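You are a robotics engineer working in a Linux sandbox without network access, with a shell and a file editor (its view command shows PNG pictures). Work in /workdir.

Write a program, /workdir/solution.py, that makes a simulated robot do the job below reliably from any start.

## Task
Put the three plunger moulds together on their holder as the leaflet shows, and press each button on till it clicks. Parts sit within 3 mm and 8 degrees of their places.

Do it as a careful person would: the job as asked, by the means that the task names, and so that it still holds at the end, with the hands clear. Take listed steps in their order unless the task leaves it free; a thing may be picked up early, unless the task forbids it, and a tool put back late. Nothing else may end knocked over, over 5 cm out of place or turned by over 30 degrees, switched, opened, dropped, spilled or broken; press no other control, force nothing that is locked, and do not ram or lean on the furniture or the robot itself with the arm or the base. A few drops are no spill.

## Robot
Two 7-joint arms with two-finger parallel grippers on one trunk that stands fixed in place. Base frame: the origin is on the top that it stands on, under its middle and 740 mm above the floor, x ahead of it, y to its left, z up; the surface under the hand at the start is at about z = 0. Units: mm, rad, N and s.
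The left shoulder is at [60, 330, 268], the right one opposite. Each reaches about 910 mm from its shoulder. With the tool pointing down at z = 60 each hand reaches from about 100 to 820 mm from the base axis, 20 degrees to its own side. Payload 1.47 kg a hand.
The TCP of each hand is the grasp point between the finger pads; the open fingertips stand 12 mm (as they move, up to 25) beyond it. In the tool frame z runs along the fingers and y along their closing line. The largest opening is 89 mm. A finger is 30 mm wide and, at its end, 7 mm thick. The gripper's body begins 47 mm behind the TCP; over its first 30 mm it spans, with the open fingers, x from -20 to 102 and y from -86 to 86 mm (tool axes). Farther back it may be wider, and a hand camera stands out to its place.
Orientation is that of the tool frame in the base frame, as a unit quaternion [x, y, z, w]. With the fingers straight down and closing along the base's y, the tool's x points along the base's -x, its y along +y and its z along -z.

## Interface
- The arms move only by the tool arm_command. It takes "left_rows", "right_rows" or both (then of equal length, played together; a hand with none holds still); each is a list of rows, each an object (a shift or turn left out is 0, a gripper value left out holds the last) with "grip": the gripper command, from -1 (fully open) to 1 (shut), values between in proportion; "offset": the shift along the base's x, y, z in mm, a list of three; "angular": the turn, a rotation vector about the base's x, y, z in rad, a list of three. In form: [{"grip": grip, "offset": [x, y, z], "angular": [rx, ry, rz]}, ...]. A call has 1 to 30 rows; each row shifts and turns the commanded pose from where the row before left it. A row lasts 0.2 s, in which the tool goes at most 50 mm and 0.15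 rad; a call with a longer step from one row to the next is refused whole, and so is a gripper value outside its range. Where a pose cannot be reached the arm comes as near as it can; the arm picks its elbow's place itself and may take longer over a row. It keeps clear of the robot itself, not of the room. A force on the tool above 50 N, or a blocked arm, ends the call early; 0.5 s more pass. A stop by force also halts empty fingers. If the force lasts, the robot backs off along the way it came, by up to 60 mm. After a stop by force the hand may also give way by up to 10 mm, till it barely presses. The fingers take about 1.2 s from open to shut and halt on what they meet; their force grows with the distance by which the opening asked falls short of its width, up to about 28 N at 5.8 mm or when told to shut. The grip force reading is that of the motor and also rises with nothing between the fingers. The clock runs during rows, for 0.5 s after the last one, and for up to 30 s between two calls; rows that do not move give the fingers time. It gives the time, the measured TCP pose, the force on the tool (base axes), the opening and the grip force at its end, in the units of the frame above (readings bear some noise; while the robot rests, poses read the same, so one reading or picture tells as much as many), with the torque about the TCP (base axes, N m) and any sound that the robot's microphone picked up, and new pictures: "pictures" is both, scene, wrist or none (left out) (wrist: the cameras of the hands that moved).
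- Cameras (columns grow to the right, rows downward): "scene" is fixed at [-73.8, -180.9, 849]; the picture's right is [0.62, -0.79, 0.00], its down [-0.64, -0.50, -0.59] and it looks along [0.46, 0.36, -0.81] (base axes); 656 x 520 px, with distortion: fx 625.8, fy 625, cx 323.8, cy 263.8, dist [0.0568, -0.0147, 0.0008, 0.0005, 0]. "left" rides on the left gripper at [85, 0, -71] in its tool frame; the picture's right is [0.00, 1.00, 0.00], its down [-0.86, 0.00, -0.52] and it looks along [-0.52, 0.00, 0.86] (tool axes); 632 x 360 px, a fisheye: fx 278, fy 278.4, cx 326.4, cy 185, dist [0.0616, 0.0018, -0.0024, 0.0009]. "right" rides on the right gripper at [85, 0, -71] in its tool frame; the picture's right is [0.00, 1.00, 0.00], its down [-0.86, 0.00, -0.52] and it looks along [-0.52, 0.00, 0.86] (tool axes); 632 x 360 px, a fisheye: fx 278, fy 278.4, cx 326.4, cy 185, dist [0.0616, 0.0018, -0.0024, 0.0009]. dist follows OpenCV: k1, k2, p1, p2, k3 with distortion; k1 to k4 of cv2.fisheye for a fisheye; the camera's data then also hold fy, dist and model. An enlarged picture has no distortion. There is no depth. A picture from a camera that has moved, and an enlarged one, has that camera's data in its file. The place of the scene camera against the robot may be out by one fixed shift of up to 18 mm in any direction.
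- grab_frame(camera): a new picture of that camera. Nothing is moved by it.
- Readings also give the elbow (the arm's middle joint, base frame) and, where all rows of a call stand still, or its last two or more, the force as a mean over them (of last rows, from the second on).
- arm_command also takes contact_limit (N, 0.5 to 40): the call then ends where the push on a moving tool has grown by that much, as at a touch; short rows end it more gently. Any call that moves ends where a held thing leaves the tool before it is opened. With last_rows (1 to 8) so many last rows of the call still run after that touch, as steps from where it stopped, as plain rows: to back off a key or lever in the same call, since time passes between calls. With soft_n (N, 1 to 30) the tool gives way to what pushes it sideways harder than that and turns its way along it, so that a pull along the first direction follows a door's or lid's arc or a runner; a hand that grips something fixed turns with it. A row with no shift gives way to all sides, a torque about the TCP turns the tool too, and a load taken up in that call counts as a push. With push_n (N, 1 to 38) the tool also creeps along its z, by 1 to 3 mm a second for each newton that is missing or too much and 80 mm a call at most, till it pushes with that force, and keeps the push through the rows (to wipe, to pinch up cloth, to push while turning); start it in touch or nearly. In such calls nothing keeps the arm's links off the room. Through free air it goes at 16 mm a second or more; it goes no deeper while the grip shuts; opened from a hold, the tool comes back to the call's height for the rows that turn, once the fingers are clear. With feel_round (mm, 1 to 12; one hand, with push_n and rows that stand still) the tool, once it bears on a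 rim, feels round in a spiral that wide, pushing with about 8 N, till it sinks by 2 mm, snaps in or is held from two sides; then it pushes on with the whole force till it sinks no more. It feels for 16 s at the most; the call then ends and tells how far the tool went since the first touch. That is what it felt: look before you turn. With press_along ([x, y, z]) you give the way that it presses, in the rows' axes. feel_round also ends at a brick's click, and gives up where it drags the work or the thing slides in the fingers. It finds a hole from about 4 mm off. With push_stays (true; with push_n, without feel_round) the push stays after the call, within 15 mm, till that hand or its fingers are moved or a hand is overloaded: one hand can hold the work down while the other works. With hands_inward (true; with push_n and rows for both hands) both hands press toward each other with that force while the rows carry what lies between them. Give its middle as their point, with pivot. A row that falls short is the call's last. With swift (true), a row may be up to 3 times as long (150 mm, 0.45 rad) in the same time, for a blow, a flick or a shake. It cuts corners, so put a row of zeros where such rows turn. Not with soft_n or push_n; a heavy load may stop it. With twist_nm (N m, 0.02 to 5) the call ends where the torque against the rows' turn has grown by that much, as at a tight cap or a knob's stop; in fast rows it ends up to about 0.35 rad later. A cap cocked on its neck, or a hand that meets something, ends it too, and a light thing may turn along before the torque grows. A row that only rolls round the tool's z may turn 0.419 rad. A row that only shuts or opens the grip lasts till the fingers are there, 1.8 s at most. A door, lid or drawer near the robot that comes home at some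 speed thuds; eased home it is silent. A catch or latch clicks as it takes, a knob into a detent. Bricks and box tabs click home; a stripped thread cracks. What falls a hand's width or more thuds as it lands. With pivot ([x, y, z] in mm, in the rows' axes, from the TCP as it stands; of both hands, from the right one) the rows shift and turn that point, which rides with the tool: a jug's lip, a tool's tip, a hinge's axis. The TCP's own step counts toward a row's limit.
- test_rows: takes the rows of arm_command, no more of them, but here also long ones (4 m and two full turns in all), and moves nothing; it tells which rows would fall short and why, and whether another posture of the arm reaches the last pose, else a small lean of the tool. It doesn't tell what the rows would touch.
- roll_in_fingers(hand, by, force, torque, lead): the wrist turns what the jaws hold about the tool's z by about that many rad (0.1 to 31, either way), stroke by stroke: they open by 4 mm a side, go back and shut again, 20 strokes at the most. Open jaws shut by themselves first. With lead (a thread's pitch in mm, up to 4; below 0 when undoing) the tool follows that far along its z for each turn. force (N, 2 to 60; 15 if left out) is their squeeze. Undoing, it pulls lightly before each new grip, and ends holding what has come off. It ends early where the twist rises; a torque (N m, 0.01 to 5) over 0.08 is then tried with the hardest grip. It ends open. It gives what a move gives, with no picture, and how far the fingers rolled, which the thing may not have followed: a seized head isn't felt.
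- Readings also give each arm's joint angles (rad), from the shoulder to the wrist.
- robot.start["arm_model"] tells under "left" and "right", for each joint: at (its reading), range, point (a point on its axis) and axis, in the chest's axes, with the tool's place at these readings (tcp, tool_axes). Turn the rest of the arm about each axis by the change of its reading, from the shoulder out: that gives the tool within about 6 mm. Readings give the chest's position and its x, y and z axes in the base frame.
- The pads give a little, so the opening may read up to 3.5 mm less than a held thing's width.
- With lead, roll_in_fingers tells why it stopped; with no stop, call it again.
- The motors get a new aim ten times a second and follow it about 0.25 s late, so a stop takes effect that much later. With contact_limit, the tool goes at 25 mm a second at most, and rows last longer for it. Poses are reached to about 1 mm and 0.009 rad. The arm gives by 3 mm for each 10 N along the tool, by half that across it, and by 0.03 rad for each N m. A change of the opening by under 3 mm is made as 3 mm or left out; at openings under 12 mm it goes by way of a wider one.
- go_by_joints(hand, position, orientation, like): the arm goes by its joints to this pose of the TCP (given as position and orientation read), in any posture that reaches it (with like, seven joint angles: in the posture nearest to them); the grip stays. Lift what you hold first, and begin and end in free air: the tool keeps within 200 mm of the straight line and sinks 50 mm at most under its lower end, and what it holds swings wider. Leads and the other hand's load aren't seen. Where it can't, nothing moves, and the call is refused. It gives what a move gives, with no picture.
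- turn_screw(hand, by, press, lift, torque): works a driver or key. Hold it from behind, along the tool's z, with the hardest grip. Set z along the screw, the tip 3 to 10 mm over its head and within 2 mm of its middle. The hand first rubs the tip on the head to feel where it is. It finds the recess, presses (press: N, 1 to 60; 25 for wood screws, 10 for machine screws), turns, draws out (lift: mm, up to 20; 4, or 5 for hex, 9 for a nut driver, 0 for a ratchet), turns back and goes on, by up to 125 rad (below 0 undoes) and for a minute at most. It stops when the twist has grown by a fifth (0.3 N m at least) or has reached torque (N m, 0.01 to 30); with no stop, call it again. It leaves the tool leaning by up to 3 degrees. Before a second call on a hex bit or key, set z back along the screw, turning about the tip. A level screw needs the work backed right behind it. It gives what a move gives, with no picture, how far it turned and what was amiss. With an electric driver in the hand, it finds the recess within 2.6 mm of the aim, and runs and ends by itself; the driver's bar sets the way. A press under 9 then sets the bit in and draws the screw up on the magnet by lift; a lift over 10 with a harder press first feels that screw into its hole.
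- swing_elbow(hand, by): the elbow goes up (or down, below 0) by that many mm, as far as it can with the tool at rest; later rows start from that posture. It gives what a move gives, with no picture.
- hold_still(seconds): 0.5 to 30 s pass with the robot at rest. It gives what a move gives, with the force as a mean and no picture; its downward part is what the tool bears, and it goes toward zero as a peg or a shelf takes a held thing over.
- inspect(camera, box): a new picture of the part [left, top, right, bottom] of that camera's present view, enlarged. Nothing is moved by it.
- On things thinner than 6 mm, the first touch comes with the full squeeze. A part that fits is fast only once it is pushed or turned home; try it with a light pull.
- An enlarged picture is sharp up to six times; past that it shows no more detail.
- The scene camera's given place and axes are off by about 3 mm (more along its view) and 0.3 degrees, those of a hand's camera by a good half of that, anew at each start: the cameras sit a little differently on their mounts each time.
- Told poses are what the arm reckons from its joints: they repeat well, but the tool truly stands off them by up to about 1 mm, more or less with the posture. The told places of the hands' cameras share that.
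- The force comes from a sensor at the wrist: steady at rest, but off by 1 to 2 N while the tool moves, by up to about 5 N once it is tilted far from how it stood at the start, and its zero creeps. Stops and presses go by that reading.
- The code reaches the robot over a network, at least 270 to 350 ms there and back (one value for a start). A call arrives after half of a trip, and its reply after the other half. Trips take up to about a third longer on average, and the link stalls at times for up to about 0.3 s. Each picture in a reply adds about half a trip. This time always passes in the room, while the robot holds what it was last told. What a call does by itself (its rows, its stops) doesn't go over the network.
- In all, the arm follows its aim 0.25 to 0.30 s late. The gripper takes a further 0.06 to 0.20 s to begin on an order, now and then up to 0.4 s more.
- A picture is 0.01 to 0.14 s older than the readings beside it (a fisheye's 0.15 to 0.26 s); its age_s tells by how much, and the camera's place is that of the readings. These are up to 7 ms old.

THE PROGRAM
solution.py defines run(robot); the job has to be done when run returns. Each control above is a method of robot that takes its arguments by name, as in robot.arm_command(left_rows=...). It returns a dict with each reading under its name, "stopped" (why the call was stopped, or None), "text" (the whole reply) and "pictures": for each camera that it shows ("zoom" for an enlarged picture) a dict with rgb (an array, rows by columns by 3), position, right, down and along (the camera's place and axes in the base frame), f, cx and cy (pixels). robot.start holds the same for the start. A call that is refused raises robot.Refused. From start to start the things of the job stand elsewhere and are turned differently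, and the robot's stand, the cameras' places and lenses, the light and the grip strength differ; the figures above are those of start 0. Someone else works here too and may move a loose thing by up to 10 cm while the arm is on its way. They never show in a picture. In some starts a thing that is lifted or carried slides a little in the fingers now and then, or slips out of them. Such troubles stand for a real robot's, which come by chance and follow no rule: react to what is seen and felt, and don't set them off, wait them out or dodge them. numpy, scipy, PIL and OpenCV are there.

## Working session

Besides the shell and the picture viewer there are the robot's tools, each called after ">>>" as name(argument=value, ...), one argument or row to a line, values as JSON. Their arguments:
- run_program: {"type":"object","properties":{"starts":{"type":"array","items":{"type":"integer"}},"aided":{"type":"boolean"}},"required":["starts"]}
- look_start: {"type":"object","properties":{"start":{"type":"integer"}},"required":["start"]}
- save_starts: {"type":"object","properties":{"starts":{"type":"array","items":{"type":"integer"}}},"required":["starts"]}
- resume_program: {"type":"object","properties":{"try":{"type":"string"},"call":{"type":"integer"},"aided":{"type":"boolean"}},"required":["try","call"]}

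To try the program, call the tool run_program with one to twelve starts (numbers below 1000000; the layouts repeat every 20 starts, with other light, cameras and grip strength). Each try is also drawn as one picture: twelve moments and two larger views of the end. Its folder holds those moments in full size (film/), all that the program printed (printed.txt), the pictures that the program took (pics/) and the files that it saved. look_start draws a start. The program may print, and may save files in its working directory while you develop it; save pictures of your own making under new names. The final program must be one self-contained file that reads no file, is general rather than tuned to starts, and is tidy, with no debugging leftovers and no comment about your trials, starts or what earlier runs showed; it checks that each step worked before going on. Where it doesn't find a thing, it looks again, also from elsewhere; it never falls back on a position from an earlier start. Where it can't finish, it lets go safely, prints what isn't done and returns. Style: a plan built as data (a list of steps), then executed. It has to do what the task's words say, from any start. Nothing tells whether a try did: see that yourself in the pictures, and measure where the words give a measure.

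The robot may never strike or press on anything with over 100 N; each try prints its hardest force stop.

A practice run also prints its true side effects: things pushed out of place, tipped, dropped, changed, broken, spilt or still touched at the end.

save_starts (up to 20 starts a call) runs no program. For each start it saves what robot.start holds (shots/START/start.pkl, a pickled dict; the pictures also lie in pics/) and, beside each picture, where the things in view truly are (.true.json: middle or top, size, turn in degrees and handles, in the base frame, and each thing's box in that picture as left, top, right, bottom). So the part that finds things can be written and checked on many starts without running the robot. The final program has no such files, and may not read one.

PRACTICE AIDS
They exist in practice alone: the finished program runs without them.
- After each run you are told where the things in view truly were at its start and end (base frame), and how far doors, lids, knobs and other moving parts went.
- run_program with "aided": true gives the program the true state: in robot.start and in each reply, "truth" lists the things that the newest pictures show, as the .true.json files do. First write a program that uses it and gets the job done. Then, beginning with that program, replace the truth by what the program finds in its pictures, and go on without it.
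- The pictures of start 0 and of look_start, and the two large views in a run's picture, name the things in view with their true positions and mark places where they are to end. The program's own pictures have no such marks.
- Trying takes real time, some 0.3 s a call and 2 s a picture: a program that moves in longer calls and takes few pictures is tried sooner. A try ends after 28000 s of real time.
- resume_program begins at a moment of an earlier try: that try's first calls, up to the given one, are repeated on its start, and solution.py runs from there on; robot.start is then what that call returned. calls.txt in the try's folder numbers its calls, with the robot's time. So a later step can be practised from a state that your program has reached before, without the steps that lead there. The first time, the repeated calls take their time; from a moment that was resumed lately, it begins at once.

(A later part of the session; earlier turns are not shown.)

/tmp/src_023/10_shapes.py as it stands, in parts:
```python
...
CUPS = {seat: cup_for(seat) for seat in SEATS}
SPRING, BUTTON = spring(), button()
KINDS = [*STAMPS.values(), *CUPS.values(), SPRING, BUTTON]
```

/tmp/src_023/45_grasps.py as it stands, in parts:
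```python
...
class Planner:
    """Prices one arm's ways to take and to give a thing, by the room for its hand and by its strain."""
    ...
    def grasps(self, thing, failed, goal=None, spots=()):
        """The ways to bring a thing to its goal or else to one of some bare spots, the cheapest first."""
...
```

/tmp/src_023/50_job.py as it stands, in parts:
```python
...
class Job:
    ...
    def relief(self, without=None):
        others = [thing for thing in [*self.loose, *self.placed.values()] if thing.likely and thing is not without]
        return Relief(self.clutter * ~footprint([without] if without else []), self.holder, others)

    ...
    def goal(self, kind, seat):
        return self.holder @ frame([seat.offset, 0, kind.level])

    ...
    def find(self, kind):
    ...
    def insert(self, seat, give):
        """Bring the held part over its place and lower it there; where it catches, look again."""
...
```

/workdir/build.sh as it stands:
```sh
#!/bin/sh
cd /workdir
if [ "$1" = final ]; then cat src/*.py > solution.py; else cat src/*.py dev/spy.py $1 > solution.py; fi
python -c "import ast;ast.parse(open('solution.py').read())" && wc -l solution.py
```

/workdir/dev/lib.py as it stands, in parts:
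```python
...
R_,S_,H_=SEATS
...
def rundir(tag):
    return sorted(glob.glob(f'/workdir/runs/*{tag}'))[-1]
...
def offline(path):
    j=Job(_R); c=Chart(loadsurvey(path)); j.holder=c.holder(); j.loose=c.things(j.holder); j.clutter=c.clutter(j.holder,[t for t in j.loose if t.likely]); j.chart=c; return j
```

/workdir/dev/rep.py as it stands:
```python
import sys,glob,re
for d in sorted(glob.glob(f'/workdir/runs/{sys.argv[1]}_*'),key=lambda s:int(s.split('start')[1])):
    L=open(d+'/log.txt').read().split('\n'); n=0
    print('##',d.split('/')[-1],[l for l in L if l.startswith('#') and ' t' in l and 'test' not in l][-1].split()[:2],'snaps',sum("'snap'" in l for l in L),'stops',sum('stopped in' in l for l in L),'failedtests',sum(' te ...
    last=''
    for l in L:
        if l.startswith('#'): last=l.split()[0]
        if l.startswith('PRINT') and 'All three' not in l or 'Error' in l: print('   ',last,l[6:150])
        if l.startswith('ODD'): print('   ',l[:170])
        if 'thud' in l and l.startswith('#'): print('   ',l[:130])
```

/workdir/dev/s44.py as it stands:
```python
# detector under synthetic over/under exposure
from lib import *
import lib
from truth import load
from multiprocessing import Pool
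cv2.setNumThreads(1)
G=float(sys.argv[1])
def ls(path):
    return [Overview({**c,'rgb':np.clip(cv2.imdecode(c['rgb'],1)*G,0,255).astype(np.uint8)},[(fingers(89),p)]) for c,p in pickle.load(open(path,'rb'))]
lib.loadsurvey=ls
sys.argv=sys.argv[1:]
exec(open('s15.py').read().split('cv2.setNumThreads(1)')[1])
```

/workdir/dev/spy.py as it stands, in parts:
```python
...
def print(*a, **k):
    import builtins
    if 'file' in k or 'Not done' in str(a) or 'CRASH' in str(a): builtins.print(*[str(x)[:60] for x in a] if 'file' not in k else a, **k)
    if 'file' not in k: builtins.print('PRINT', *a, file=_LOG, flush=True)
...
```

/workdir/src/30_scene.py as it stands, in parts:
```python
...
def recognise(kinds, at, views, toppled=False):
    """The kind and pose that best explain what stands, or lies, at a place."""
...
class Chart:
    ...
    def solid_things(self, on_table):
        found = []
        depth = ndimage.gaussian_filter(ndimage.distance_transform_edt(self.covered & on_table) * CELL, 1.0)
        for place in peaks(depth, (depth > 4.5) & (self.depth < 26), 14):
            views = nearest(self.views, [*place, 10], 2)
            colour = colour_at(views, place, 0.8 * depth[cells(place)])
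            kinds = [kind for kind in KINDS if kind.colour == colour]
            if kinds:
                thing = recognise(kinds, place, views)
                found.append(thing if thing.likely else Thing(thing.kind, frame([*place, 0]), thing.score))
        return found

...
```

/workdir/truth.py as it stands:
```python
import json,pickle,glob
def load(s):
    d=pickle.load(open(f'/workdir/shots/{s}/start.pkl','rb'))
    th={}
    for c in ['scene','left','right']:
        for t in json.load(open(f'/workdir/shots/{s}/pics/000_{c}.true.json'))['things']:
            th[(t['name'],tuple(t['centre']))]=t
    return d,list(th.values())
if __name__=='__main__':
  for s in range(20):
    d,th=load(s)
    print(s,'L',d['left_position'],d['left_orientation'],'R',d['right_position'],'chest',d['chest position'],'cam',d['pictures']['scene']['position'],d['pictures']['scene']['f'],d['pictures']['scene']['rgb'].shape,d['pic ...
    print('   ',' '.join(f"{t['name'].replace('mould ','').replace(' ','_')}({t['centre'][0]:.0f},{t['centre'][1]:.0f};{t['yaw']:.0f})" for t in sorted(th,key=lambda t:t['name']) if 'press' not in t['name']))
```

```bash
cd /workdir && python - <<'E'
import sys; sys.path.insert(0,'/tmp'); from sub import sub
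f='src/30_scene.py'
sub(f,'''            kinds = [kind for kind in KINDS if kind.colour == colour]
            if kinds:
                thing = recognise(kinds, place, views)
                found.append''','''            if colour == "yellow" and recognise([BUTTON], place, views).score > 0.62:
                colour = "orange"       # which glare turns yellow
            if colour:
                thing = recognise([kind for kind in KINDS if kind.colour == colour], place, views)
                found.append''')
E
cd dev; python s44.py 1.6 '023_start15[12]'; python s44.py 0.5 '023_start15[78]'; cat s31.py; cat > s45.py <<'E'
from lib import *
for n in (4,5,6,7):
    j=offline(f'{rundir("023_start146")}/survey{n}.pkl')
    t=j.find(CUPS[R_]); rel=j.relief(without=t); print(n,t.kind.name,t.middle,t.score)
    for name,arm in j.arms.items():
        g=Planner(arm,rel).grasps(t,[],j.goal(CUPS[R_],R_)); print('  ',name,len(g),[(round(x.price,1),round(x.take.yaw),x.take.pitch) for x in g[:4]])
E
python s45.py
```

```text
023_start151 13s bu0.64 cu0.48 sp0.54 st0.33  | 3 false: roucup(342,-368)0.27 hexcup(258,-292)0.20 squsta(444,-372)0.13
023_start152 14s bu0.77 cu0.52 sp0.64 st0.30 MISS button[202.0, -71.0] as [('round cup', 0.14)] MISS button[289.0, -94.0] as [('round cup', 0.16)] | 17 false: roucup(344,-370)0.26 sprspr(28,-96)0.21 hexcup(258,-292)0.20
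023_start157 19s bu0.77 cu0.52 sp0.54 st0.37  | 3 false: roucup(344,-364)0.27 hexcup(258,-290)0.23 squsta(446,-372)0.12
023_start158 19s bu0.80 cu0.53 sp0.48 st0.41  | 3 false: roucup(342,-316)0.26 hexcup(258,-240)0.20 hexsta(442,-328)0.08
from lib import *
for n in (3,4,5,6,7,8):
    j=offline(f'/workdir/runs/020_start110/survey{n}.pkl')
    t=min([t for t in j.loose if t.kind is SPRING],key=lambda t:np.linalg.norm(t.middle[:2]-[573,273]))
    for s in SEATS:
        for k in (STAMPS[s],CUPS[s]): j.placed[k,s]=Thing(k,j.goal(k,s),1,True)
    rel=j.relief(without=t); t0=time.time(); G=Planner(j.arm,rel).grasps(t,[],j.goal(SPRING,SEATS[2])); dt=time.time()-t0
    print(n,t.middle,round(t.score,2),'%.1fs'%dt,[(round(float(g.price),1),round(g.take.yaw),g.take.pitch) for g,_,_ in j.routed(G,rel)])
4 round cup [95.8  41.06 14.2 ] 0.44141557311257007
   left 23 [(np.float64(1.2), -150, 0), (np.float64(1.5), -165, 0), (np.float64(2.4), -135, 0), (np.float64(2.5), -180, 0)]
   right 26 [(np.float64(0.9), -150, 0), (np.float64(1.4), -165, 0), (np.float64(1.8), -135, 0), (np.float64(2.3), -120, 0)]
5 round cup [97.03 41.34 14.18] 0.47341619845601535
   left 24 [(np.float64(1.2), -150, 0), (np.float64(1.5), -165, 0), (np.float64(2.4), -135, 0), (np.float64(2.5), -180, 0)]
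   right 25 [(np.float64(0.9), -150, 0), (np.float64(1.4), -165, 0), (np.float64(1.8), -135, 0), (np.float64(2.3), -120, 0)]
6 round cup [96.22 40.81 14.11] 0.4418411272620766
   left 22 [(np.float64(1.5), -165, 0), (np.float64(1.7), -150, 0), (np.float64(2.4), -135, 0), (np.float64(2.5), -180, 0)]
   right 22 [(np.float64(1.4), -165, 0), (np.float64(1.4), -150, 0), (np.float64(1.8), -135, 0), (np.float64(2.5), -180, 0)]
7 round cup [96.76 40.77 14.34] 0.4580751540521017
   left 26 [(np.float64(1.2), -150, 0), (np.float64(1.4), -135, 0), (np.float64(1.5), -165, 0), (np.float64(2.5), -120, 0)]
   right 29 [(np.float64(0.8), -135, 0), (np.float64(0.9), -150, 0), (np.float64(1.3), -120, 0), (np.float64(1.4), -165, 0)]
```

```bash
cd /workdir/dev; python s15.py '018*' '020*' '019*' | cut -c1-150; cd ..; ./build.sh; python dev/smoke.py | tail -3
```

```text
018_start69 17s bu0.65 cu0.46 sp0.56 st0.35  | 7 false: roucup(294,-312)0.22 hexcup(208,-240)0.19 sprspr(246,-318)0.17
018_start74 17s bu0.74 cu0.55 sp0.57 st0.44  | 5 false: roucup(342,-316)0.27 hexcup(256,-240)0.22 rousta(436,-310)0.11
018_start77 13s bu0.71 cu0.51 sp0.57 st0.36  | 4 false: roucup(344,-364)0.27 hexcup(260,-290)0.21 sprspr(188,68)0.18
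018_start78 17s bu0.78 cu0.55 sp0.73 st0.42  | 5 false: roucup(342,-316)0.28 hexcup(258,-240)0.20 sprspr(292,-318)0.17
018_start79 14s bu0.71 cu0.46 sp0.57 st0.44  | 5 false: roucup(344,-312)0.25 hexcup(258,-238)0.20 sprspr(80,-72)0.16
018_start80 14s bu0.73 cu0.46 sp0.52 st0.42  | 8 false: roucup(342,-264)0.21 sprspr(178,60)0.20 hexcup(256,-190)0.20
018_start81 16s bu0.68 cu0.49 sp0.68 st0.38  | 7 false: roucup(344,-266)0.27 sprspr(118,230)0.22 hexcup(258,-192)0.20
018_start82 13s bu0.76 cu0.42 sp0.57 st0.38  | 3 false: roucup(342,-364)0.27 hexcup(258,-290)0.20 squsta(444,-368)0.13
018_start84 22s bu0.72 cu0.51 sp0.55 st0.40  | 12 false: roucup(292,-366)0.22 hexcup(208,-290)0.19 sprspr(130,44)0.18
018_start85 14s bu0.69 cu0.45 sp0.81 st0.40  | 3 false: roucup(342,-368)0.26 hexcup(256,-292)0.22 squsta(444,-374)0.12
018_start87 16s bu0.68 cu0.53 sp0.53 st0.40  | 4 false: roucup(344,-366)0.27 hexcup(258,-292)0.23 squsta(446,-374)0.12
018_start88 15s bu0.73 cu0.45 sp0.69 st0.39  | 6 false: sprspr(80,-14)0.28 sprspr(166,572)0.26 roucup(342,-64)0.20
019_start100 18s bu0.72 cu0.48 sp0.62 st0.41  | 4 false: roucup(344,-264)0.24 hexcup(258,-190)0.20 squsta(438,-258)0.09
019_start89 17s bu0.70 cu0.55 sp0.37 st0.40  | 8 false: roucup(294,-316)0.21 hexcup(208,-240)0.17 sprspr(246,-318)0.17
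019_start90 14s bu0.73 cu0.52 sp0.36 st0.43  | 3 false: roucup(342,-366)0.26 hexcup(256,-290)0.24 squsta(444,-374)0.12
019_start91 16s bu0.66 cu0.50 sp0.71 st0.39  | 4 false: roucup(342,-368)0.26 sprspr(80,-68)0.24 hexcup(258,-290)0.22
019_start92 14s bu0.71 cu0.53 sp0.63 st0.39  | 4 false: roucup(344,-368)0.29 hexcup(258,-290)0.23 squsta(446,-370)0.13
019_start93 18s bu0.72 cu0.39 sp0.73 st0.33  | 7 false: sprspr(130,254)0.69 roucup(342,-364)0.26 hexcup(256,-290)0.21
019_start94 15s bu0.78 cu0.51 sp0.61 st0.41  | 4 false: roucup(342,-316)0.25 hexcup(256,-240)0.23 squsta(436,-312)0.09
019_start95 13s bu0.75 cu0.49 sp0.59 st0.40  | 5 false: roucup(342,-364)0.27 hexcup(258,-290)0.21 squsta(444,-372)0.13
019_start96 14s bu0.73 cu0.51 sp0.53 st0.43  | 6 false: roucup(344,-370)0.26 sprspr(102,10)0.25 hexcup(258,-292)0.23
019_start97 19s bu0.70 cu0.51 sp0.54 st0.40  | 5 false: roucup(342,-366)0.29 hexcup(256,-292)0.21 squsta(444,-370)0.12
019_start98 15s bu0.70 cu0.52 sp0.56 st0.38  | 5 false: roucup(344,-314)0.24 hexcup(258,-240)0.19 sprspr(294,-318)0.17
019_start99 15s bu0.65 cu0.45 sp0.43 st0.38  | 6 false: roucup(342,-316)0.25 hexcup(256,-242)0.20 sprspr(130,156)0.13
020_start101 16s bu0.74 cu0.47 sp0.57 st0.43  | 7 false: roucup(342,-266)0.24 hexcup(256,-190)0.21 sprspr(76,-74)0.17
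020_start104 22s bu0.72 cu0.51 sp0.51 st0.42  | 11 false: roucup(294,-366)0.21 hexcup(208,-292)0.19 sprspr(192,32)0.17
020_start105 15s bu0.63 cu0.43 sp0.54 st0.28  | 4 false: hexcup(256,-290)0.26 roucup(342,-368)0.25 squsta(442,-372)0.14
020_start107 16s bu0.66 cu0.47 sp0.65 st0.42  | 3 false: roucup(344,-364)0.28 hexcup(258,-292)0.20 squsta(446,-372)0.10
020_start108 17s bu0.67 cu0.50 sp0.74 st0.42  | 7 false: sprspr(76,-14)0.29 roucup(344,-64)0.20 hexcup(258,10)0.19
020_start110 16s bu0.72 cu0.47 sp0.58 st0.45  | 3 false: roucup(344,-364)0.26 hexcup(258,-290)0.21 squsta(446,-372)0.12
020_start113 13s bu0.71 cu0.42 sp0.66 st0.39  | 8 false: sprspr(128,254)0.51 roucup(340,-366)0.26 hexcup(256,-290)0.22
020_start116 6s bu0.53 cu0.43 sp0.72 st0.29  | 6 false: roucup(346,-362)0.26 sprspr(166,0)0.18 hexcup(260,-290)0.17
020_start119 5s bu0.65 cu0.46 sp0.62 st0.39  | 6 false: roucup(344,-316)0.24 hexcup(258,-242)0.20 sprspr(292,-320)0.14
020_start85 6s bu0.60 cu0.46 sp0.72 st0.27  | 4 false: roucup(342,-370)0.24 hexcup(258,-292)0.20 rousta(422,-336)0.13
1365 solution.py
calls 150
```

>>> run_program(
  starts=[146,160,161,164,165,167,168,170,173,176,179,186],
  aided=true,
)

```text
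start 146: the program ran to its end; ended at 546 s after 334 calls; force stops 0; side effects: none; picture: runs/024_start146/film.png
truly, at the start (base frame, mm): round stamp middle [423.0, 135.0, 32.0], turned -39.0 degrees; round mould cup middle [180.0, 25.0, 15.0], turned -74.0 degrees; mould spring middle [422.0, 59.0, 10.0], turned 109.0 degrees; square stamp middle [378.0, 308.0, 32.0], turned -101.0 degrees; square mould cup middle [446.0, -214.0, 15.0], turned 136.0 degrees; mould spring middle [366.0, -71.0, 10.0], turned 122.0 degrees; hexagon stamp middle [242.0, 16.0, 32.0], turned -164.0 degrees; hexagon mould cup middle [138.0, -96.0, 15.0], turned -111.0 degrees; mould spring middle [239.0, -56.0, 10.0], turned -142.0 degrees; mould button middle [292.0, 357.0, 8.0], turned 80.0 degrees; mould button middle [340.0, 248.0, 8.0], turned -115.0 degrees; mould button middle [415.0, 199.0, 8.0], turned 59.0 degrees; leaflet middle [621.0, 76.0, 133.0], turned -90.0 degrees; press barrel middle [433.0, -290.0, 44.0], turned -90.0 degrees; press die middle [343.0, -240.0, 4.0], turned -90.0 degrees; press die middle [258.0, -240.0, 4.0], turned -90.0 degrees
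truly, at the end (base frame, mm): round stamp middle [343.0, 167.0, 42.0], turned -38.0 degrees; round mould cup middle [344.0, 166.0, 30.0], turned -105.0 degrees; mould spring middle [344.0, 90.0, 55.0], turned 108.0 degrees; square stamp middle [343.0, 91.0, 42.0], turned -91.0 degrees; square mould cup middle [344.0, 90.0, 30.0], turned 0.0 degrees; mould spring middle [344.0, 167.0, 55.0], turned 123.0 degrees; hexagon stamp middle [343.0, 15.0, 42.0], turned -150.0 degrees; hexagon mould cup middle [343.0, 15.0, 30.0], turned -150.0 degrees; mould spring middle [343.0, 15.0, 55.0], turned -148.0 degrees; mould button middle [343.0, 91.0, 74.0], turned 69.0 degrees; mould button middle [343.0, 15.0, 74.0], turned -163.0 degrees; mould button middle [343.0, 167.0, 74.0], turned 59.0 degrees; leaflet middle [622.0, -440.0, 133.0], turned -90.0 degrees; press piston middle [338.0, -555.0, 35.0], turned -90.0 degrees; press barrel middle [433.0, -290.0, 44.0], turned -90.0 degrees; press die middle [343.0, -315.0, 4.0], turned -90.0 degrees

start 160: the program ran to its end; ended at 539 s after 347 calls; force stops 0; side effects: none; picture: runs/024_start160/film.png
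truly, at the start (base frame, mm): round stamp middle [340.0, 365.0, 32.0], turned -35.0 degrees; round mould cup middle [431.0, 3.0, 15.0], turned 162.0 degrees; mould spring middle [70.0, 226.0, 10.0], turned -170.0 degrees; square stamp middle [460.0, 303.0, 32.0], turned -176.0 degrees; square mould cup middle [234.0, 36.0, 15.0], turned -37.0 degrees; mould spring middle [287.0, 143.0, 10.0], turned -127.0 degrees; hexagon stamp middle [159.0, 63.0, 32.0], turned 14.0 degrees; hexagon mould cup middle [413.0, 204.0, 15.0], turned 88.0 degrees; mould spring middle [69.0, 86.0, 10.0], turned 9.0 degrees; mould button middle [435.0, 103.0, 8.0], turned -148.0 degrees; mould button middle [263.0, 193.0, 8.0], turned -82.0 degrees; mould button middle [316.0, -27.0, 8.0], turned -133.0 degrees; leaflet middle [622.0, 140.0, 133.0], turned -90.0 degrees; press die middle [343.0, -190.0, 4.0], turned -90.0 degrees; press barrel middle [433.0, -240.0, 44.0], turned -90.0 degrees; press die middle [258.0, -190.0, 4.0], turned -90.0 degrees
truly, at the end (base frame, mm): round stamp middle [342.0, 216.0, 42.0], turned -27.0 degrees; round mould cup middle [342.0, 216.0, 30.0], turned 169.0 degrees; mould spring middle [342.0, 216.0, 55.0], turned -173.0 degrees; square stamp middle [343.0, 139.0, 42.0], turned 180.0 degrees; square mould cup middle [342.0, 140.0, 30.0], turned -90.0 degrees; mould spring middle [342.0, 139.0, 55.0], turned -94.0 degrees; hexagon stamp middle [343.0, 63.0, 42.0], turned 30.0 degrees; hexagon mould cup middle [343.0, 63.0, 30.0], turned 30.0 degrees; mould spring middle [343.0, 63.0, 55.0], turned 18.0 degrees; mould button middle [343.0, 139.0, 74.0], turned -152.0 degrees; mould button middle [342.0, 216.0, 74.0], turned -104.0 degrees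; mould button middle [343.0, 63.0, 74.0], turned -131.0 degrees; leaflet middle [622.0, -390.0, 133.0], turned -90.0 degrees; press piston middle [338.0, -505.0, 35.0], turned -90.0 degrees; press barrel middle [433.0, -240.0, 44.0], turned -90.0 degrees; press die middle [343.0, -265.0, 4.0], turned -90.0 degrees

start 161: the program ran to its end; ended at 560 s after 318 calls; force stops 0; side effects: none; picture: runs/024_start161/film.png
truly, at the start (base frame, mm): round stamp middle [411.0, 297.0, 32.0], turned 0.0 degrees; round mould cup middle [75.0, 56.0, 15.0], turned 10.0 degrees; mould spring middle [436.0, 16.0, 10.0], turned -1.0 degrees; square stamp middle [96.0, 228.0, 32.0], turned 161.0 degrees; square mould cup middle [158.0, 132.0, 15.0], turned -52.0 degrees; mould spring middle [446.0, -122.0, 10.0], turned -154.0 degrees; hexagon stamp middle [435.0, 226.0, 32.0], turned -96.0 degrees; hexagon mould cup middle [496.0, -55.0, 15.0], turned -25.0 degrees; mould spring middle [205.0, 74.0, 10.0], turned -149.0 degrees; mould button middle [420.0, 393.0, 8.0], turned -31.0 degrees; mould button middle [404.0, 112.0, 8.0], turned -91.0 degrees; mould button middle [241.0, 124.0, 8.0], turned 70.0 degrees; leaflet middle [603.0, 211.0, 133.0], turned -91.0 degrees; press barrel middle [433.0, -240.0, 44.0], turned -90.0 degrees; press die middle [343.0, -190.0, 4.0], turned -90.0 degrees; press die middle [258.0, -190.0, 4.0], turned -90.0 degrees
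truly, at the end (base frame, mm): round stamp middle [343.0, 216.0, 42.0], turned 8.0 degrees; round mould cup middle [343.0, 216.0, 30.0], turned 3.0 degrees; mould spring middle [345.0, 64.0, 55.0], turned 0.0 degrees; square stamp middle [343.0, 140.0, 42.0], turned 180.0 degrees; square mould cup middle [343.0, 140.0, 30.0], turned 0.0 degrees; mould spring middle [343.0, 215.0, 55.0], turned -143.0 degrees; hexagon stamp middle [344.0, 64.0, 42.0], turned -90.0 degrees; hexagon mould cup middle [344.0, 64.0, 30.0], turned -30.0 degrees; mould spring middle [344.0, 138.0, 55.0], turned -151.0 degrees; mould button middle [343.0, 216.0, 74.0], turned -38.0 degrees; mould button middle [343.0, 140.0, 74.0], turned -79.0 degrees; mould button middle [344.0, 64.0, 74.0], turned 72.0 degrees; leaflet middle [622.0, -390.0, 133.0], turned -90.0 degrees; press piston middle [338.0, -505.0, 35.0], turned -90.0 degrees; press barrel middle [433.0, -240.0, 44.0], turned -90.0 degrees; press die middle [343.0, -265.0, 4.0], turned -90.0 degrees

start 164: the program ran to its end; ended at 527 s after 306 calls; force stops 0; side effects: none; picture: runs/024_start164/film.png
truly, at the start (base frame, mm): round stamp middle [172.0, 42.0, 32.0], turned -52.0 degrees; round mould cup middle [356.0, -129.0, 15.0], turned 115.0 degrees; mould spring middle [424.0, 74.0, 10.0], turned 176.0 degrees; square stamp middle [295.0, 259.0, 32.0], turned -96.0 degrees; square mould cup middle [153.0, -200.0, 15.0], turned 72.0 degrees; mould spring middle [146.0, 104.0, 10.0], turned -9.0 degrees; hexagon stamp middle [109.0, 46.0, 32.0], turned 117.0 degrees; hexagon mould cup middle [215.0, 158.0, 15.0], turned -153.0 degrees; mould spring middle [144.0, -25.0, 10.0],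 turned 44.0 degrees; mould button middle [434.0, 116.0, 8.0], turned 128.0 degrees; mould button middle [374.0, 22.0, 8.0], turned -141.0 degrees; mould button middle [155.0, -123.0, 8.0], turned -157.0 degrees; leaflet middle [572.0, 40.0, 133.0], turned -90.0 degrees; press barrel middle [383.0, -340.0, 44.0], turned -90.0 degrees
truly, at the end (base frame, mm): round stamp middle [292.0, 116.0, 42.0], turned -49.0 degrees; round mould cup middle [292.0, 115.0, 30.0], turned 118.0 degrees; mould spring middle [293.0, 39.0, 55.0], turned 174.0 degrees; square stamp middle [293.0, 39.0, 42.0], turned -90.0 degrees; square mould cup middle [293.0, 39.0, 30.0], turned -180.0 degrees; mould spring middle [292.0, 115.0, 55.0], turned -4.0 degrees; hexagon stamp middle [292.0, -36.0, 42.0], turned 90.0 degrees; hexagon mould cup middle [292.0, -36.0, 30.0], turned -149.0 degrees; mould spring middle [293.0, -35.0, 55.0], turned 41.0 degrees; mould button middle [293.0, 39.0, 74.0], turned 151.0 degrees; mould button middle [292.0, 116.0, 74.0], turned -154.0 degrees; mould button middle [292.0, -36.0, 74.0], turned -155.0 degrees; leaflet middle [572.0, -490.0, 133.0], turned -90.0 degrees; press piston middle [288.0, -605.0, 35.0], turned -90.0 degrees; press barrel middle [383.0, -340.0, 44.0], turned -90.0 degrees; press die middle [293.0, -365.0, 4.0], turned -90.0 degrees

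start 165: the program ran to its end; ended at 512 s after 298 calls; force stops 0; side effects: none; picture: runs/024_start165/film.png
truly, at the start (base frame, mm): round stamp middle [421.0, 129.0, 32.0], turned -99.0 degrees; round mould cup middle [250.0, 107.0, 15.0], turned 65.0 degrees; mould spring middle [425.0, -63.0, 10.0], turned -88.0 degrees; square stamp middle [400.0, 233.0, 32.0], turned -66.0 degrees; square mould cup middle [147.0, 79.0, 15.0], turned 58.0 degrees; mould spring middle [473.0, 147.0, 10.0], turned -103.0 degrees; hexagon stamp middle [180.0, 266.0, 32.0], turned 146.0 degrees; hexagon mould cup middle [218.0, -95.0, 15.0], turned -56.0 degrees; mould spring middle [320.0, 296.0, 10.0], turned 120.0 degrees; mould button middle [394.0, -142.0, 8.0], turned -94.0 degrees; mould button middle [407.0, -17.0, 8.0], turned -30.0 degrees; mould button middle [271.0, -9.0, 8.0], turned -108.0 degrees; leaflet middle [615.0, 35.0, 133.0], turned -90.0 degrees; press barrel middle [433.0, -340.0, 44.0], turned -90.0 degrees; press die middle [343.0, -290.0, 4.0], turned -90.0 degrees
truly, at the end (base frame, mm): round stamp middle [343.0, 117.0, 42.0], turned -92.0 degrees; round mould cup middle [343.0, 117.0, 30.0], turned 58.0 degrees; mould spring middle [342.0, 117.0, 55.0], turned -76.0 degrees; square stamp middle [343.0, 40.0, 42.0], turned -89.0 degrees; square mould cup middle [343.0, 41.0, 30.0], turned 0.0 degrees; mould spring middle [343.0, 40.0, 55.0], turned -79.0 degrees; hexagon stamp middle [343.0, -36.0, 42.0], turned 149.0 degrees; hexagon mould cup middle [343.0, -36.0, 30.0], turned -30.0 degrees; mould spring middle [343.0, -36.0, 55.0], turned 118.0 degrees; mould button middle [343.0, 40.0, 74.0], turned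 -94.0 degrees; mould button middle [343.0, 117.0, 74.0], turned -22.0 degrees; mould button middle [343.0, -36.0, 74.0], turned -71.0 degrees; leaflet middle [622.0, -490.0, 133.0], turned -90.0 degrees; press piston middle [338.0, -605.0, 35.0], turned -90.0 degrees; press barrel middle [433.0, -340.0, 44.0], turned -90.0 degrees; press die middle [343.0, -365.0, 4.0], turned -90.0 degrees

start 167: the program ran to its end; ended at 781 s after 454 calls; force stops 0; side effects: pm spring on the floor; picture: runs/024_start167/film.png
truly, at the start (base frame, mm): round stamp middle [328.0, 253.0, 32.0], turned -12.0 degrees; round mould cup middle [262.0, 138.0, 15.0], turned -135.0 degrees; mould spring middle [270.0, 194.0, 10.0], turned 164.0 degrees; square stamp middle [417.0, 94.0, 32.0], turned -7.0 degrees; square mould cup middle [244.0, -142.0, 15.0], turned -76.0 degrees; mould spring middle [199.0, 245.0, 10.0], turned -49.0 degrees; hexagon stamp middle [246.0, 18.0, 32.0], turned -100.0 degrees; hexagon mould cup middle [435.0, -9.0, 15.0], turned -150.0 degrees; mould spring middle [430.0, 324.0, 10.0], turned 33.0 degrees; mould button middle [397.0, -276.0, 8.0], turned -43.0 degrees; mould button middle [177.0, 151.0, 8.0], turned 26.0 degrees; mould button middle [93.0, -149.0, 8.0], turned 12.0 degrees; leaflet middle [618.0, -44.0, 133.0], turned -90.0 degrees; press barrel middle [433.0, -340.0, 44.0], turned -90.0 degrees; press die middle [343.0, -290.0, 4.0], turned -90.0 degrees; press die middle [258.0, -290.0, 4.0], turned -90.0 degrees
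truly, at the end (base frame, mm): round stamp middle [343.0, 115.0, 42.0], turned -5.0 degrees; round mould cup middle [343.0, 115.0, 30.0], turned -127.0 degrees; mould spring middle [344.0, 115.0, 55.0], turned -174.0 degrees; square stamp middle [343.0, 40.0, 42.0], turned -1.0 degrees; square mould cup middle [343.0, 39.0, 30.0], turned -91.0 degrees; mould spring middle [342.0, 39.0, 55.0], turned -45.0 degrees; hexagon stamp middle [343.0, -37.0, 42.0], turned -90.0 degrees; hexagon mould cup middle [342.0, -36.0, 30.0], turned -150.0 degrees; mould button middle [397.0, -276.0, 8.0], turned -43.0 degrees; mould button middle [177.0, 151.0, 8.0], turned 26.0 degrees; mould button middle [93.0, -149.0, 8.0], turned 12.0 degrees; leaflet middle [622.0, -490.0, 133.0], turned -90.0 degrees; press piston middle [338.0, -605.0, 35.0], turned -90.0 degrees; press barrel middle [433.0, -340.0, 44.0], turned -90.0 degrees; press die middle [343.0, -365.0, 4.0], turned -90.0 degrees; press ring middle [253.0, -365.0, 11.0], turned -60.0 degrees
Not done: put a spring on the hexagon mould; put a button on

start 168: the program ran to its end; ended at 548 s after 363 calls; force stops 0; side effects: none; picture: runs/024_start168/film.png
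truly, at the start (base frame, mm): round stamp middle [456.0, 304.0, 32.0], turned -97.0 degrees; round mould cup middle [282.0, 165.0, 15.0], turned -76.0 degrees; mould spring middle [339.0, 539.0, 10.0], turned 147.0 degrees; square stamp middle [145.0, 573.0, 32.0], turned 66.0 degrees; square mould cup middle [118.0, 196.0, 15.0], turned 108.0 degrees; mould spring middle [293.0, 488.0, 10.0], turned 160.0 degrees; hexagon stamp middle [458.0, 416.0, 32.0], turned -149.0 degrees; hexagon mould cup middle [200.0, 469.0, 15.0], turned -66.0 degrees; mould spring middle [201.0, 384.0, 10.0], turned 24.0 degrees; mould button middle [472.0, 193.0, 8.0], turned -110.0 degrees; mould button middle [228.0, 227.0, 8.0], turned -10.0 degrees; mould button middle [156.0, 104.0, 8.0], turned -139.0 degrees; press barrel middle [433.0, -40.0, 44.0], turned -90.0 degrees; press die middle [343.0, 10.0, 4.0], turned -90.0 degrees; press die middle [343.0, -65.0, 4.0], turned -90.0 degrees; press die middle [258.0, 10.0, 4.0], turned -90.0 degrees
truly, at the end (base frame, mm): round stamp middle [343.0, 416.0, 42.0], turned -95.0 degrees; round mould cup middle [344.0, 417.0, 30.0], turned 7.0 degrees; mould spring middle [344.0, 341.0, 55.0], turned 145.0 degrees; square stamp middle [343.0, 341.0, 42.0], turned 90.0 degrees; square mould cup middle [343.0, 341.0, 30.0], turned 180.0 degrees; mould spring middle [344.0, 418.0, 55.0], turned 144.0 degrees; hexagon stamp middle [343.0, 263.0, 42.0], turned -149.0 degrees; hexagon mould cup middle [344.0, 263.0, 30.0], turned -150.0 degrees; mould spring middle [344.0, 263.0, 55.0], turned 15.0 degrees; mould button middle [343.0, 341.0, 74.0], turned -48.0 degrees; mould button middle [343.0, 416.0, 74.0], turned -9.0 degrees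; mould button middle [343.0, 263.0, 74.0], turned -121.0 degrees; leaflet middle [622.0, -190.0, 133.0], turned -90.0 degrees; press piston middle [338.0, -305.0, 35.0], turned -90.0 degrees; press barrel middle [433.0, -40.0, 44.0], turned -90.0 degrees; leaflet middle [613.0, 370.0, 133.0], turned -89.0 degrees

start 170: the program ran to its end; ended at 496 s after 303 calls; force stops 0; side effects: none; picture: runs/024_start170/film.png
truly, at the start (base frame, mm): round stamp middle [407.0, 107.0, 32.0], turned -62.0 degrees; round mould cup middle [407.0, -222.0, 15.0], turned -36.0 degrees; mould spring middle [479.0, 296.0, 10.0], turned -93.0 degrees; square stamp middle [263.0, -88.0, 32.0], turned 28.0 degrees; square mould cup middle [237.0, -3.0, 15.0], turned 19.0 degrees; mould spring middle [381.0, 248.0, 10.0], turned -122.0 degrees; hexagon stamp middle [358.0, 304.0, 32.0], turned 24.0 degrees; hexagon mould cup middle [419.0, -56.0, 15.0], turned 114.0 degrees; mould spring middle [228.0, -202.0, 10.0], turned 41.0 degrees; mould button middle [157.0, -35.0, 8.0], turned -80.0 degrees; mould button middle [160.0, 163.0, 8.0], turned -69.0 degrees; mould button middle [434.0, 185.0, 8.0], turned -175.0 degrees; leaflet middle [622.0, 40.0, 133.0], turned -90.0 degrees; press die middle [343.0, -290.0, 4.0], turned -90.0 degrees; press barrel middle [433.0, -340.0, 44.0], turned -90.0 degrees; press die middle [258.0, -290.0, 4.0], turned -90.0 degrees
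truly, at the end (base frame, mm): round stamp middle [343.0, 116.0, 42.0], turned -55.0 degrees; round mould cup middle [344.0, 116.0, 30.0], turned -42.0 degrees; mould spring middle [344.0, 117.0, 55.0], turned -85.0 degrees; square stamp middle [344.0, 40.0, 42.0], turned 0.0 degrees; square mould cup middle [343.0, 39.0, 30.0], turned 0.0 degrees; mould spring middle [344.0, 40.0, 55.0], turned -127.0 degrees; hexagon stamp middle [343.0, -36.0, 42.0], turned 31.0 degrees; hexagon mould cup middle [343.0, -37.0, 30.0], turned 91.0 degrees; mould spring middle [343.0, -36.0, 55.0], turned 41.0 degrees; mould button middle [343.0, -36.0, 74.0], turned -88.0 degrees; mould button middle [344.0, 40.0, 74.0], turned -69.0 degrees; mould button middle [343.0, 116.0, 74.0], turned -169.0 degrees; leaflet middle [622.0, -490.0, 133.0], turned -90.0 degrees; press piston middle [338.0, -605.0, 35.0], turned -90.0 degrees; press barrel middle [433.0, -340.0, 44.0], turned -90.0 degrees; press die middle [343.0, -365.0, 4.0], turned -90.0 degrees

start 173: the program ran to its end; ended at 479 s after 317 calls; force stops 0; side effects: none; picture: runs/024_start173/film.png
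truly, at the start (base frame, mm): round stamp middle [335.0, 254.0, 32.0], turned 155.0 degrees; round mould cup middle [170.0, 48.0, 15.0], turned 64.0 degrees; mould spring middle [131.0, 251.0, 10.0], turned 175.0 degrees; square stamp middle [414.0, 30.0, 32.0], turned 61.0 degrees; square mould cup middle [400.0, -204.0, 15.0], turned 99.0 degrees; mould spring middle [306.0, 316.0, 10.0], turned -80.0 degrees; hexagon stamp middle [187.0, 124.0, 32.0], turned -38.0 degrees; hexagon mould cup middle [268.0, 82.0, 15.0], turned -85.0 degrees; mould spring middle [395.0, 208.0, 10.0], turned -60.0 degrees; mould button middle [242.0, 8.0, 8.0], turned -21.0 degrees; mould button middle [255.0, 138.0, 8.0], turned 2.0 degrees; mould button middle [222.0, -57.0, 8.0], turned 35.0 degrees; leaflet middle [584.0, 113.0, 133.0], turned -88.0 degrees; press die middle [343.0, -290.0, 4.0], turned -90.0 degrees; press barrel middle [433.0, -340.0, 44.0], turned -90.0 degrees; press die middle [258.0, -290.0, 4.0], turned -90.0 degrees
truly, at the end (base frame, mm): round stamp middle [344.0, 116.0, 42.0], turned 162.0 degrees; round mould cup middle [343.0, 115.0, 30.0], turned 59.0 degrees; mould spring middle [344.0, -37.0, 55.0], turned 167.0 degrees; square stamp middle [343.0, 40.0, 42.0], turned 90.0 degrees; square mould cup middle [343.0, 40.0, 30.0], turned 90.0 degrees; mould spring middle [344.0, 116.0, 55.0], turned -80.0 degrees; hexagon stamp middle [343.0, -36.0, 42.0], turned -89.0 degrees; hexagon mould cup middle [343.0, -37.0, 30.0], turned -90.0 degrees; mould spring middle [343.0, 40.0, 55.0], turned -86.0 degrees; mould button middle [343.0, 40.0, 74.0], turned -22.0 degrees; mould button middle [343.0, -36.0, 74.0], turned 11.0 degrees; mould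 button middle [344.0, 116.0, 74.0], turned 28.0 degrees; leaflet middle [622.0, -490.0, 133.0], turned -90.0 degrees; press piston middle [338.0, -605.0, 35.0], turned -90.0 degrees; press barrel middle [433.0, -340.0, 44.0], turned -90.0 degrees; press die middle [343.0, -365.0, 4.0], turned -90.0 degrees

start 176: the program ran to its end; ended at 427 s after 263 calls; force stops 0; side effects: none; picture: runs/024_start176/film.png
truly, at the start (base frame, mm): round stamp middle [425.0, 48.0, 32.0], turned 103.0 degrees; round mould cup middle [258.0, 24.0, 15.0], turned 32.0 degrees; mould spring middle [429.0, 118.0, 10.0], turned -149.0 degrees; square stamp middle [454.0, 173.0, 32.0], turned -3.0 degrees; square mould cup middle [134.0, 6.0, 15.0], turned 137.0 degrees; mould spring middle [290.0, 191.0, 10.0], turned 167.0 degrees; hexagon stamp middle [142.0, 124.0, 32.0], turned 98.0 degrees; hexagon mould cup middle [425.0, -38.0, 15.0], turned 77.0 degrees; mould spring middle [354.0, 234.0, 10.0], turned -120.0 degrees; mould button middle [315.0, 255.0, 8.0], turned 1.0 degrees; mould button middle [176.0, -126.0, 8.0], turned -65.0 degrees; mould button middle [308.0, -111.0, 8.0], turned 155.0 degrees; leaflet middle [622.0, 40.0, 133.0], turned -90.0 degrees
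truly, at the end (base frame, mm): round stamp middle [343.0, 116.0, 42.0], turned 112.0 degrees; round mould cup middle [342.0, 115.0, 30.0], turned 69.0 degrees; mould spring middle [343.0, 40.0, 55.0], turned -143.0 degrees; square stamp middle [344.0, 40.0, 42.0], turned 0.0 degrees; square mould cup middle [343.0, 40.0, 30.0], turned 90.0 degrees; mould spring middle [343.0, -37.0, 55.0], turned 173.0 degrees; hexagon stamp middle [343.0, -36.0, 42.0], turned 90.0 degrees; hexagon mould cup middle [343.0, -36.0, 30.0], turned 30.0 degrees; mould spring middle [341.0, 115.0, 55.0], turned -121.0 degrees; mould button middle [344.0, 40.0, 74.0], turned 0.0 degrees; mould button middle [343.0, -36.0, 74.0], turned -72.0 degrees; mould button middle [343.0, 116.0, 74.0], turned 148.0 degrees; leaflet middle [622.0, -490.0, 133.0], turned -90.0 degrees; press piston middle [338.0, -605.0, 35.0], turned -90.0 degrees; press barrel middle [433.0, -340.0, 44.0], turned -90.0 degrees; press die middle [343.0, -365.0, 4.0], turned -90.0 degrees

start 179: the program ran to its end; ended at 450 s after 266 calls; force stops 0; side effects: none; picture: runs/024_start179/film.png
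truly, at the start (base frame, mm): round stamp middle [455.0, 77.0, 32.0], turned -152.0 degrees; round mould cup middle [445.0, 170.0, 15.0], turned -155.0 degrees; mould spring middle [477.0, 22.0, 10.0], turned -148.0 degrees; square stamp middle [108.0, 159.0, 32.0], turned 118.0 degrees; square mould cup middle [217.0, 18.0, 15.0], turned 71.0 degrees; mould spring middle [318.0, 256.0, 10.0], turned 32.0 degrees; hexagon stamp middle [376.0, 249.0, 32.0], turned 31.0 degrees; hexagon mould cup middle [183.0, -151.0, 15.0], turned 95.0 degrees; mould spring middle [423.0, -8.0, 10.0], turned 82.0 degrees; mould button middle [209.0, 112.0, 8.0], turned -115.0 degrees; mould button middle [434.0, 264.0, 8.0], turned -149.0 degrees; mould button middle [365.0, 377.0, 8.0], turned 172.0 degrees; leaflet middle [622.0, 90.0, 133.0], turned -90.0 degrees; press die middle [343.0, -240.0, 4.0], turned -90.0 degrees; press barrel middle [433.0, -290.0, 44.0], turned -90.0 degrees; press die middle [258.0, -240.0, 4.0], turned -90.0 degrees
truly, at the end (base frame, mm): round stamp middle [343.0, 166.0, 42.0], turned -150.0 degrees; round mould cup middle [344.0, 166.0, 30.0], turned -170.0 degrees; mould spring middle [344.0, 166.0, 55.0], turned -124.0 degrees; square stamp middle [343.0, 90.0, 42.0], turned 90.0 degrees; square mould cup middle [343.0, 90.0, 30.0], turned 90.0 degrees; mould spring middle [343.0, 13.0, 55.0], turned 33.0 degrees; hexagon stamp middle [343.0, 13.0, 42.0], turned 30.0 degrees; hexagon mould cup middle [343.0, 13.0, 30.0], turned 30.0 degrees; mould spring middle [342.0, 90.0, 55.0], turned 77.0 degrees; mould button middle [343.0, 13.0, 74.0], turned -118.0 degrees; mould button middle [343.0, 90.0, 74.0], turned -159.0 degrees; mould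 button middle [343.0, 166.0, 74.0], turned 172.0 degrees; leaflet middle [622.0, -440.0, 133.0], turned -90.0 degrees; press piston middle [338.0, -555.0, 35.0], turned -90.0 degrees; press barrel middle [433.0, -290.0, 44.0], turned -90.0 degrees; press die middle [343.0, -315.0, 4.0], turned -90.0 degrees

start 186: the program ran to its end; ended at 432 s after 269 calls; force stops 0; side effects: none; picture: runs/024_start186/film.png
truly, at the start (base frame, mm): round stamp middle [423.0, 135.0, 32.0], turned -39.0 degrees; round mould cup middle [180.0, 25.0, 15.0], turned -74.0 degrees; mould spring middle [422.0, 59.0, 10.0], turned 109.0 degrees; square stamp middle [378.0, 308.0, 32.0], turned -101.0 degrees; square mould cup middle [446.0, -214.0, 15.0], turned 136.0 degrees; mould spring middle [366.0, -71.0, 10.0], turned 122.0 degrees; hexagon stamp middle [242.0, 16.0, 32.0], turned -164.0 degrees; hexagon mould cup middle [138.0, -96.0, 15.0], turned -111.0 degrees; mould spring middle [239.0, -56.0, 10.0], turned -142.0 degrees; mould button middle [292.0, 357.0, 8.0], turned 80.0 degrees; mould button middle [340.0, 248.0, 8.0], turned -115.0 degrees; mould button middle [415.0, 199.0, 8.0], turned 59.0 degrees; leaflet middle [621.0, 76.0, 133.0], turned -90.0 degrees; press barrel middle [433.0, -290.0, 44.0], turned -90.0 degrees; press die middle [343.0, -240.0, 4.0], turned -90.0 degrees
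truly, at the end (base frame, mm): round stamp middle [343.0, 167.0, 42.0], turned -39.0 degrees; round mould cup middle [343.0, 167.0, 30.0], turned -74.0 degrees; mould spring middle [343.0, 90.0, 55.0], turned 124.0 degrees; square stamp middle [343.0, 90.0, 42.0], turned -90.0 degrees; square mould cup middle [343.0, 90.0, 30.0], turned 0.0 degrees; mould spring middle [344.0, 14.0, 55.0], turned 117.0 degrees; hexagon stamp middle [343.0, 14.0, 42.0], turned -150.0 degrees; hexagon mould cup middle [343.0, 14.0, 30.0], turned -151.0 degrees; mould spring middle [343.0, 167.0, 55.0], turned -146.0 degrees; mould button middle [343.0, 14.0, 74.0], turned 77.0 degrees; mould button middle [343.0, 167.0, 74.0], turned -149.0 degrees; mould button middle [343.0, 90.0, 74.0], turned 49.0 degrees; leaflet middle [622.0, -440.0, 133.0], turned -90.0 degrees; press piston middle [338.0, -555.0, 35.0], turned -90.0 degrees; press barrel middle [433.0, -290.0, 44.0], turned -90.0 degrees; press die middle [343.0, -315.0, 4.0], turned -90.0 degrees
```

```bash
cd /workdir; python dev/rep.py 024; grep -n "== spring" runs/024_start167/log.txt | head
```

```text
## 024_start146 ['#334', 't545'] snaps 3 stops 2 failedtests 0 surveys 3
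    #86 To put the round cup over its stamp: there is no round cup where one was seen.
    #195 To put a spring on the square mould: the spring has moved.
## 024_start160 ['#347', 't539'] snaps 3 stops 0 failedtests 48 surveys 2
    #233 To put a spring on the hexagon mould: the spring has moved.
## 024_start161 ['#318', 't560'] snaps 3 stops 2 failedtests 8 surveys 2
    #157 To put a spring on the round mould: the spring has moved.
## 024_start164 ['#306', 't527'] snaps 3 stops 1 failedtests 6 surveys 2
    #130 To put the hexagon cup over its stamp: the hexagon cup has moved.
## 024_start165 ['#298', 't512'] snaps 3 stops 3 failedtests 0 surveys 2
    #55 t108 follow<carry<insert l [375.3 157.3 146.7] F [ 0.2 -0.3 -0.6] w 0.0 22.9 E [191 538 435] stopped in row 8 (left hand): the
    #55 To set the square stamp in its seat: stopped in row 8 (left hand): the held thing left the tool; the commanded pose is now the measured one.
## 024_start167 ['#454', 't781'] snaps 0 stops 3 failedtests 18 surveys 10
    #167 To put a spring on the square mould: stopped in row 9 (left hand): the held thing left the tool; the commanded pose is now the measured one.
    #168 t280 set_jaws<release<let_go l [397.3 216.2 122.9] F [-0.1  0.5  0. ] w 25.0 0.1 E [163 568 414]  {'heard': 'thud, thud, thud
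    ODD {'name': 'mould spring', 'centre': [517.0, 659.0, -733.0], 'size': [14.0, 14.0, 20.0], 'yaw': -45.0, 'tilt': 90, 'foot_top_z': [-742.0, -724.0]}
    #232 To put a spring on the hexagon mould: there is no spring where one was seen.
    #260 To put a spring on the hexagon mould: no spring is to be seen.
    #290 To put a spring on the hexagon mould: there is no clear way to take the spring.
    #315 To put a spring on the hexagon mould: there is no clear way to take the spring.
    #340 To put a spring on the hexagon mould: there is no clear way to take the spring.
    #370 To put a spring on the hexagon mould: there is no spring where one was seen.
    #400 To put a spring on the hexagon mould: there is no spring where one was seen.
    #426 To put a spring on the hexagon mould: no spring is to be seen.
    #454 Not done: put a spring on the hexagon mould; put a button on the round mould; press the round mould's button till it clicks; put a button on the
## 024_start168 ['#363', 't548'] snaps 3 stops 4 failedtests 48 surveys 2
    #90 To put the round cup over its stamp: stopped in row 8 (left hand): the held thing left the tool; the commanded pose is now the measured one.
## 024_start170 ['#303', 't496'] snaps 3 stops 0 failedtests 0 surveys 2
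    #88 To put the round cup over its stamp: the round cup has moved.
## 024_start173 ['#317', 't479'] snaps 3 stops 2 failedtests 48 surveys 1
## 024_start176 ['#263', 't426'] snaps 3 stops 2 failedtests 0 surveys 1
## 024_start179 ['#266', 't450'] snaps 3 stops 1 failedtests 0 surveys 1
## 024_start186 ['#269', 't432'] snaps 3 stops 1 failedtests 0 surveys 1
151:== spring [270. 192.  10.]
157:== spring [269.6 192.9  10.2]
178:== spring [430. 324.  10.]
184:== spring [430.2 323.4  10.2]
217:== spring [200. 246.  10.]
224:== spring [200.5 244.1  10. ]
244:== spring [ 112. -152.   10.]
320:== spring [104. 274.  10.]
350:== spring [58. 14. 10.]
376:== spring [56. 14. 10.]
```

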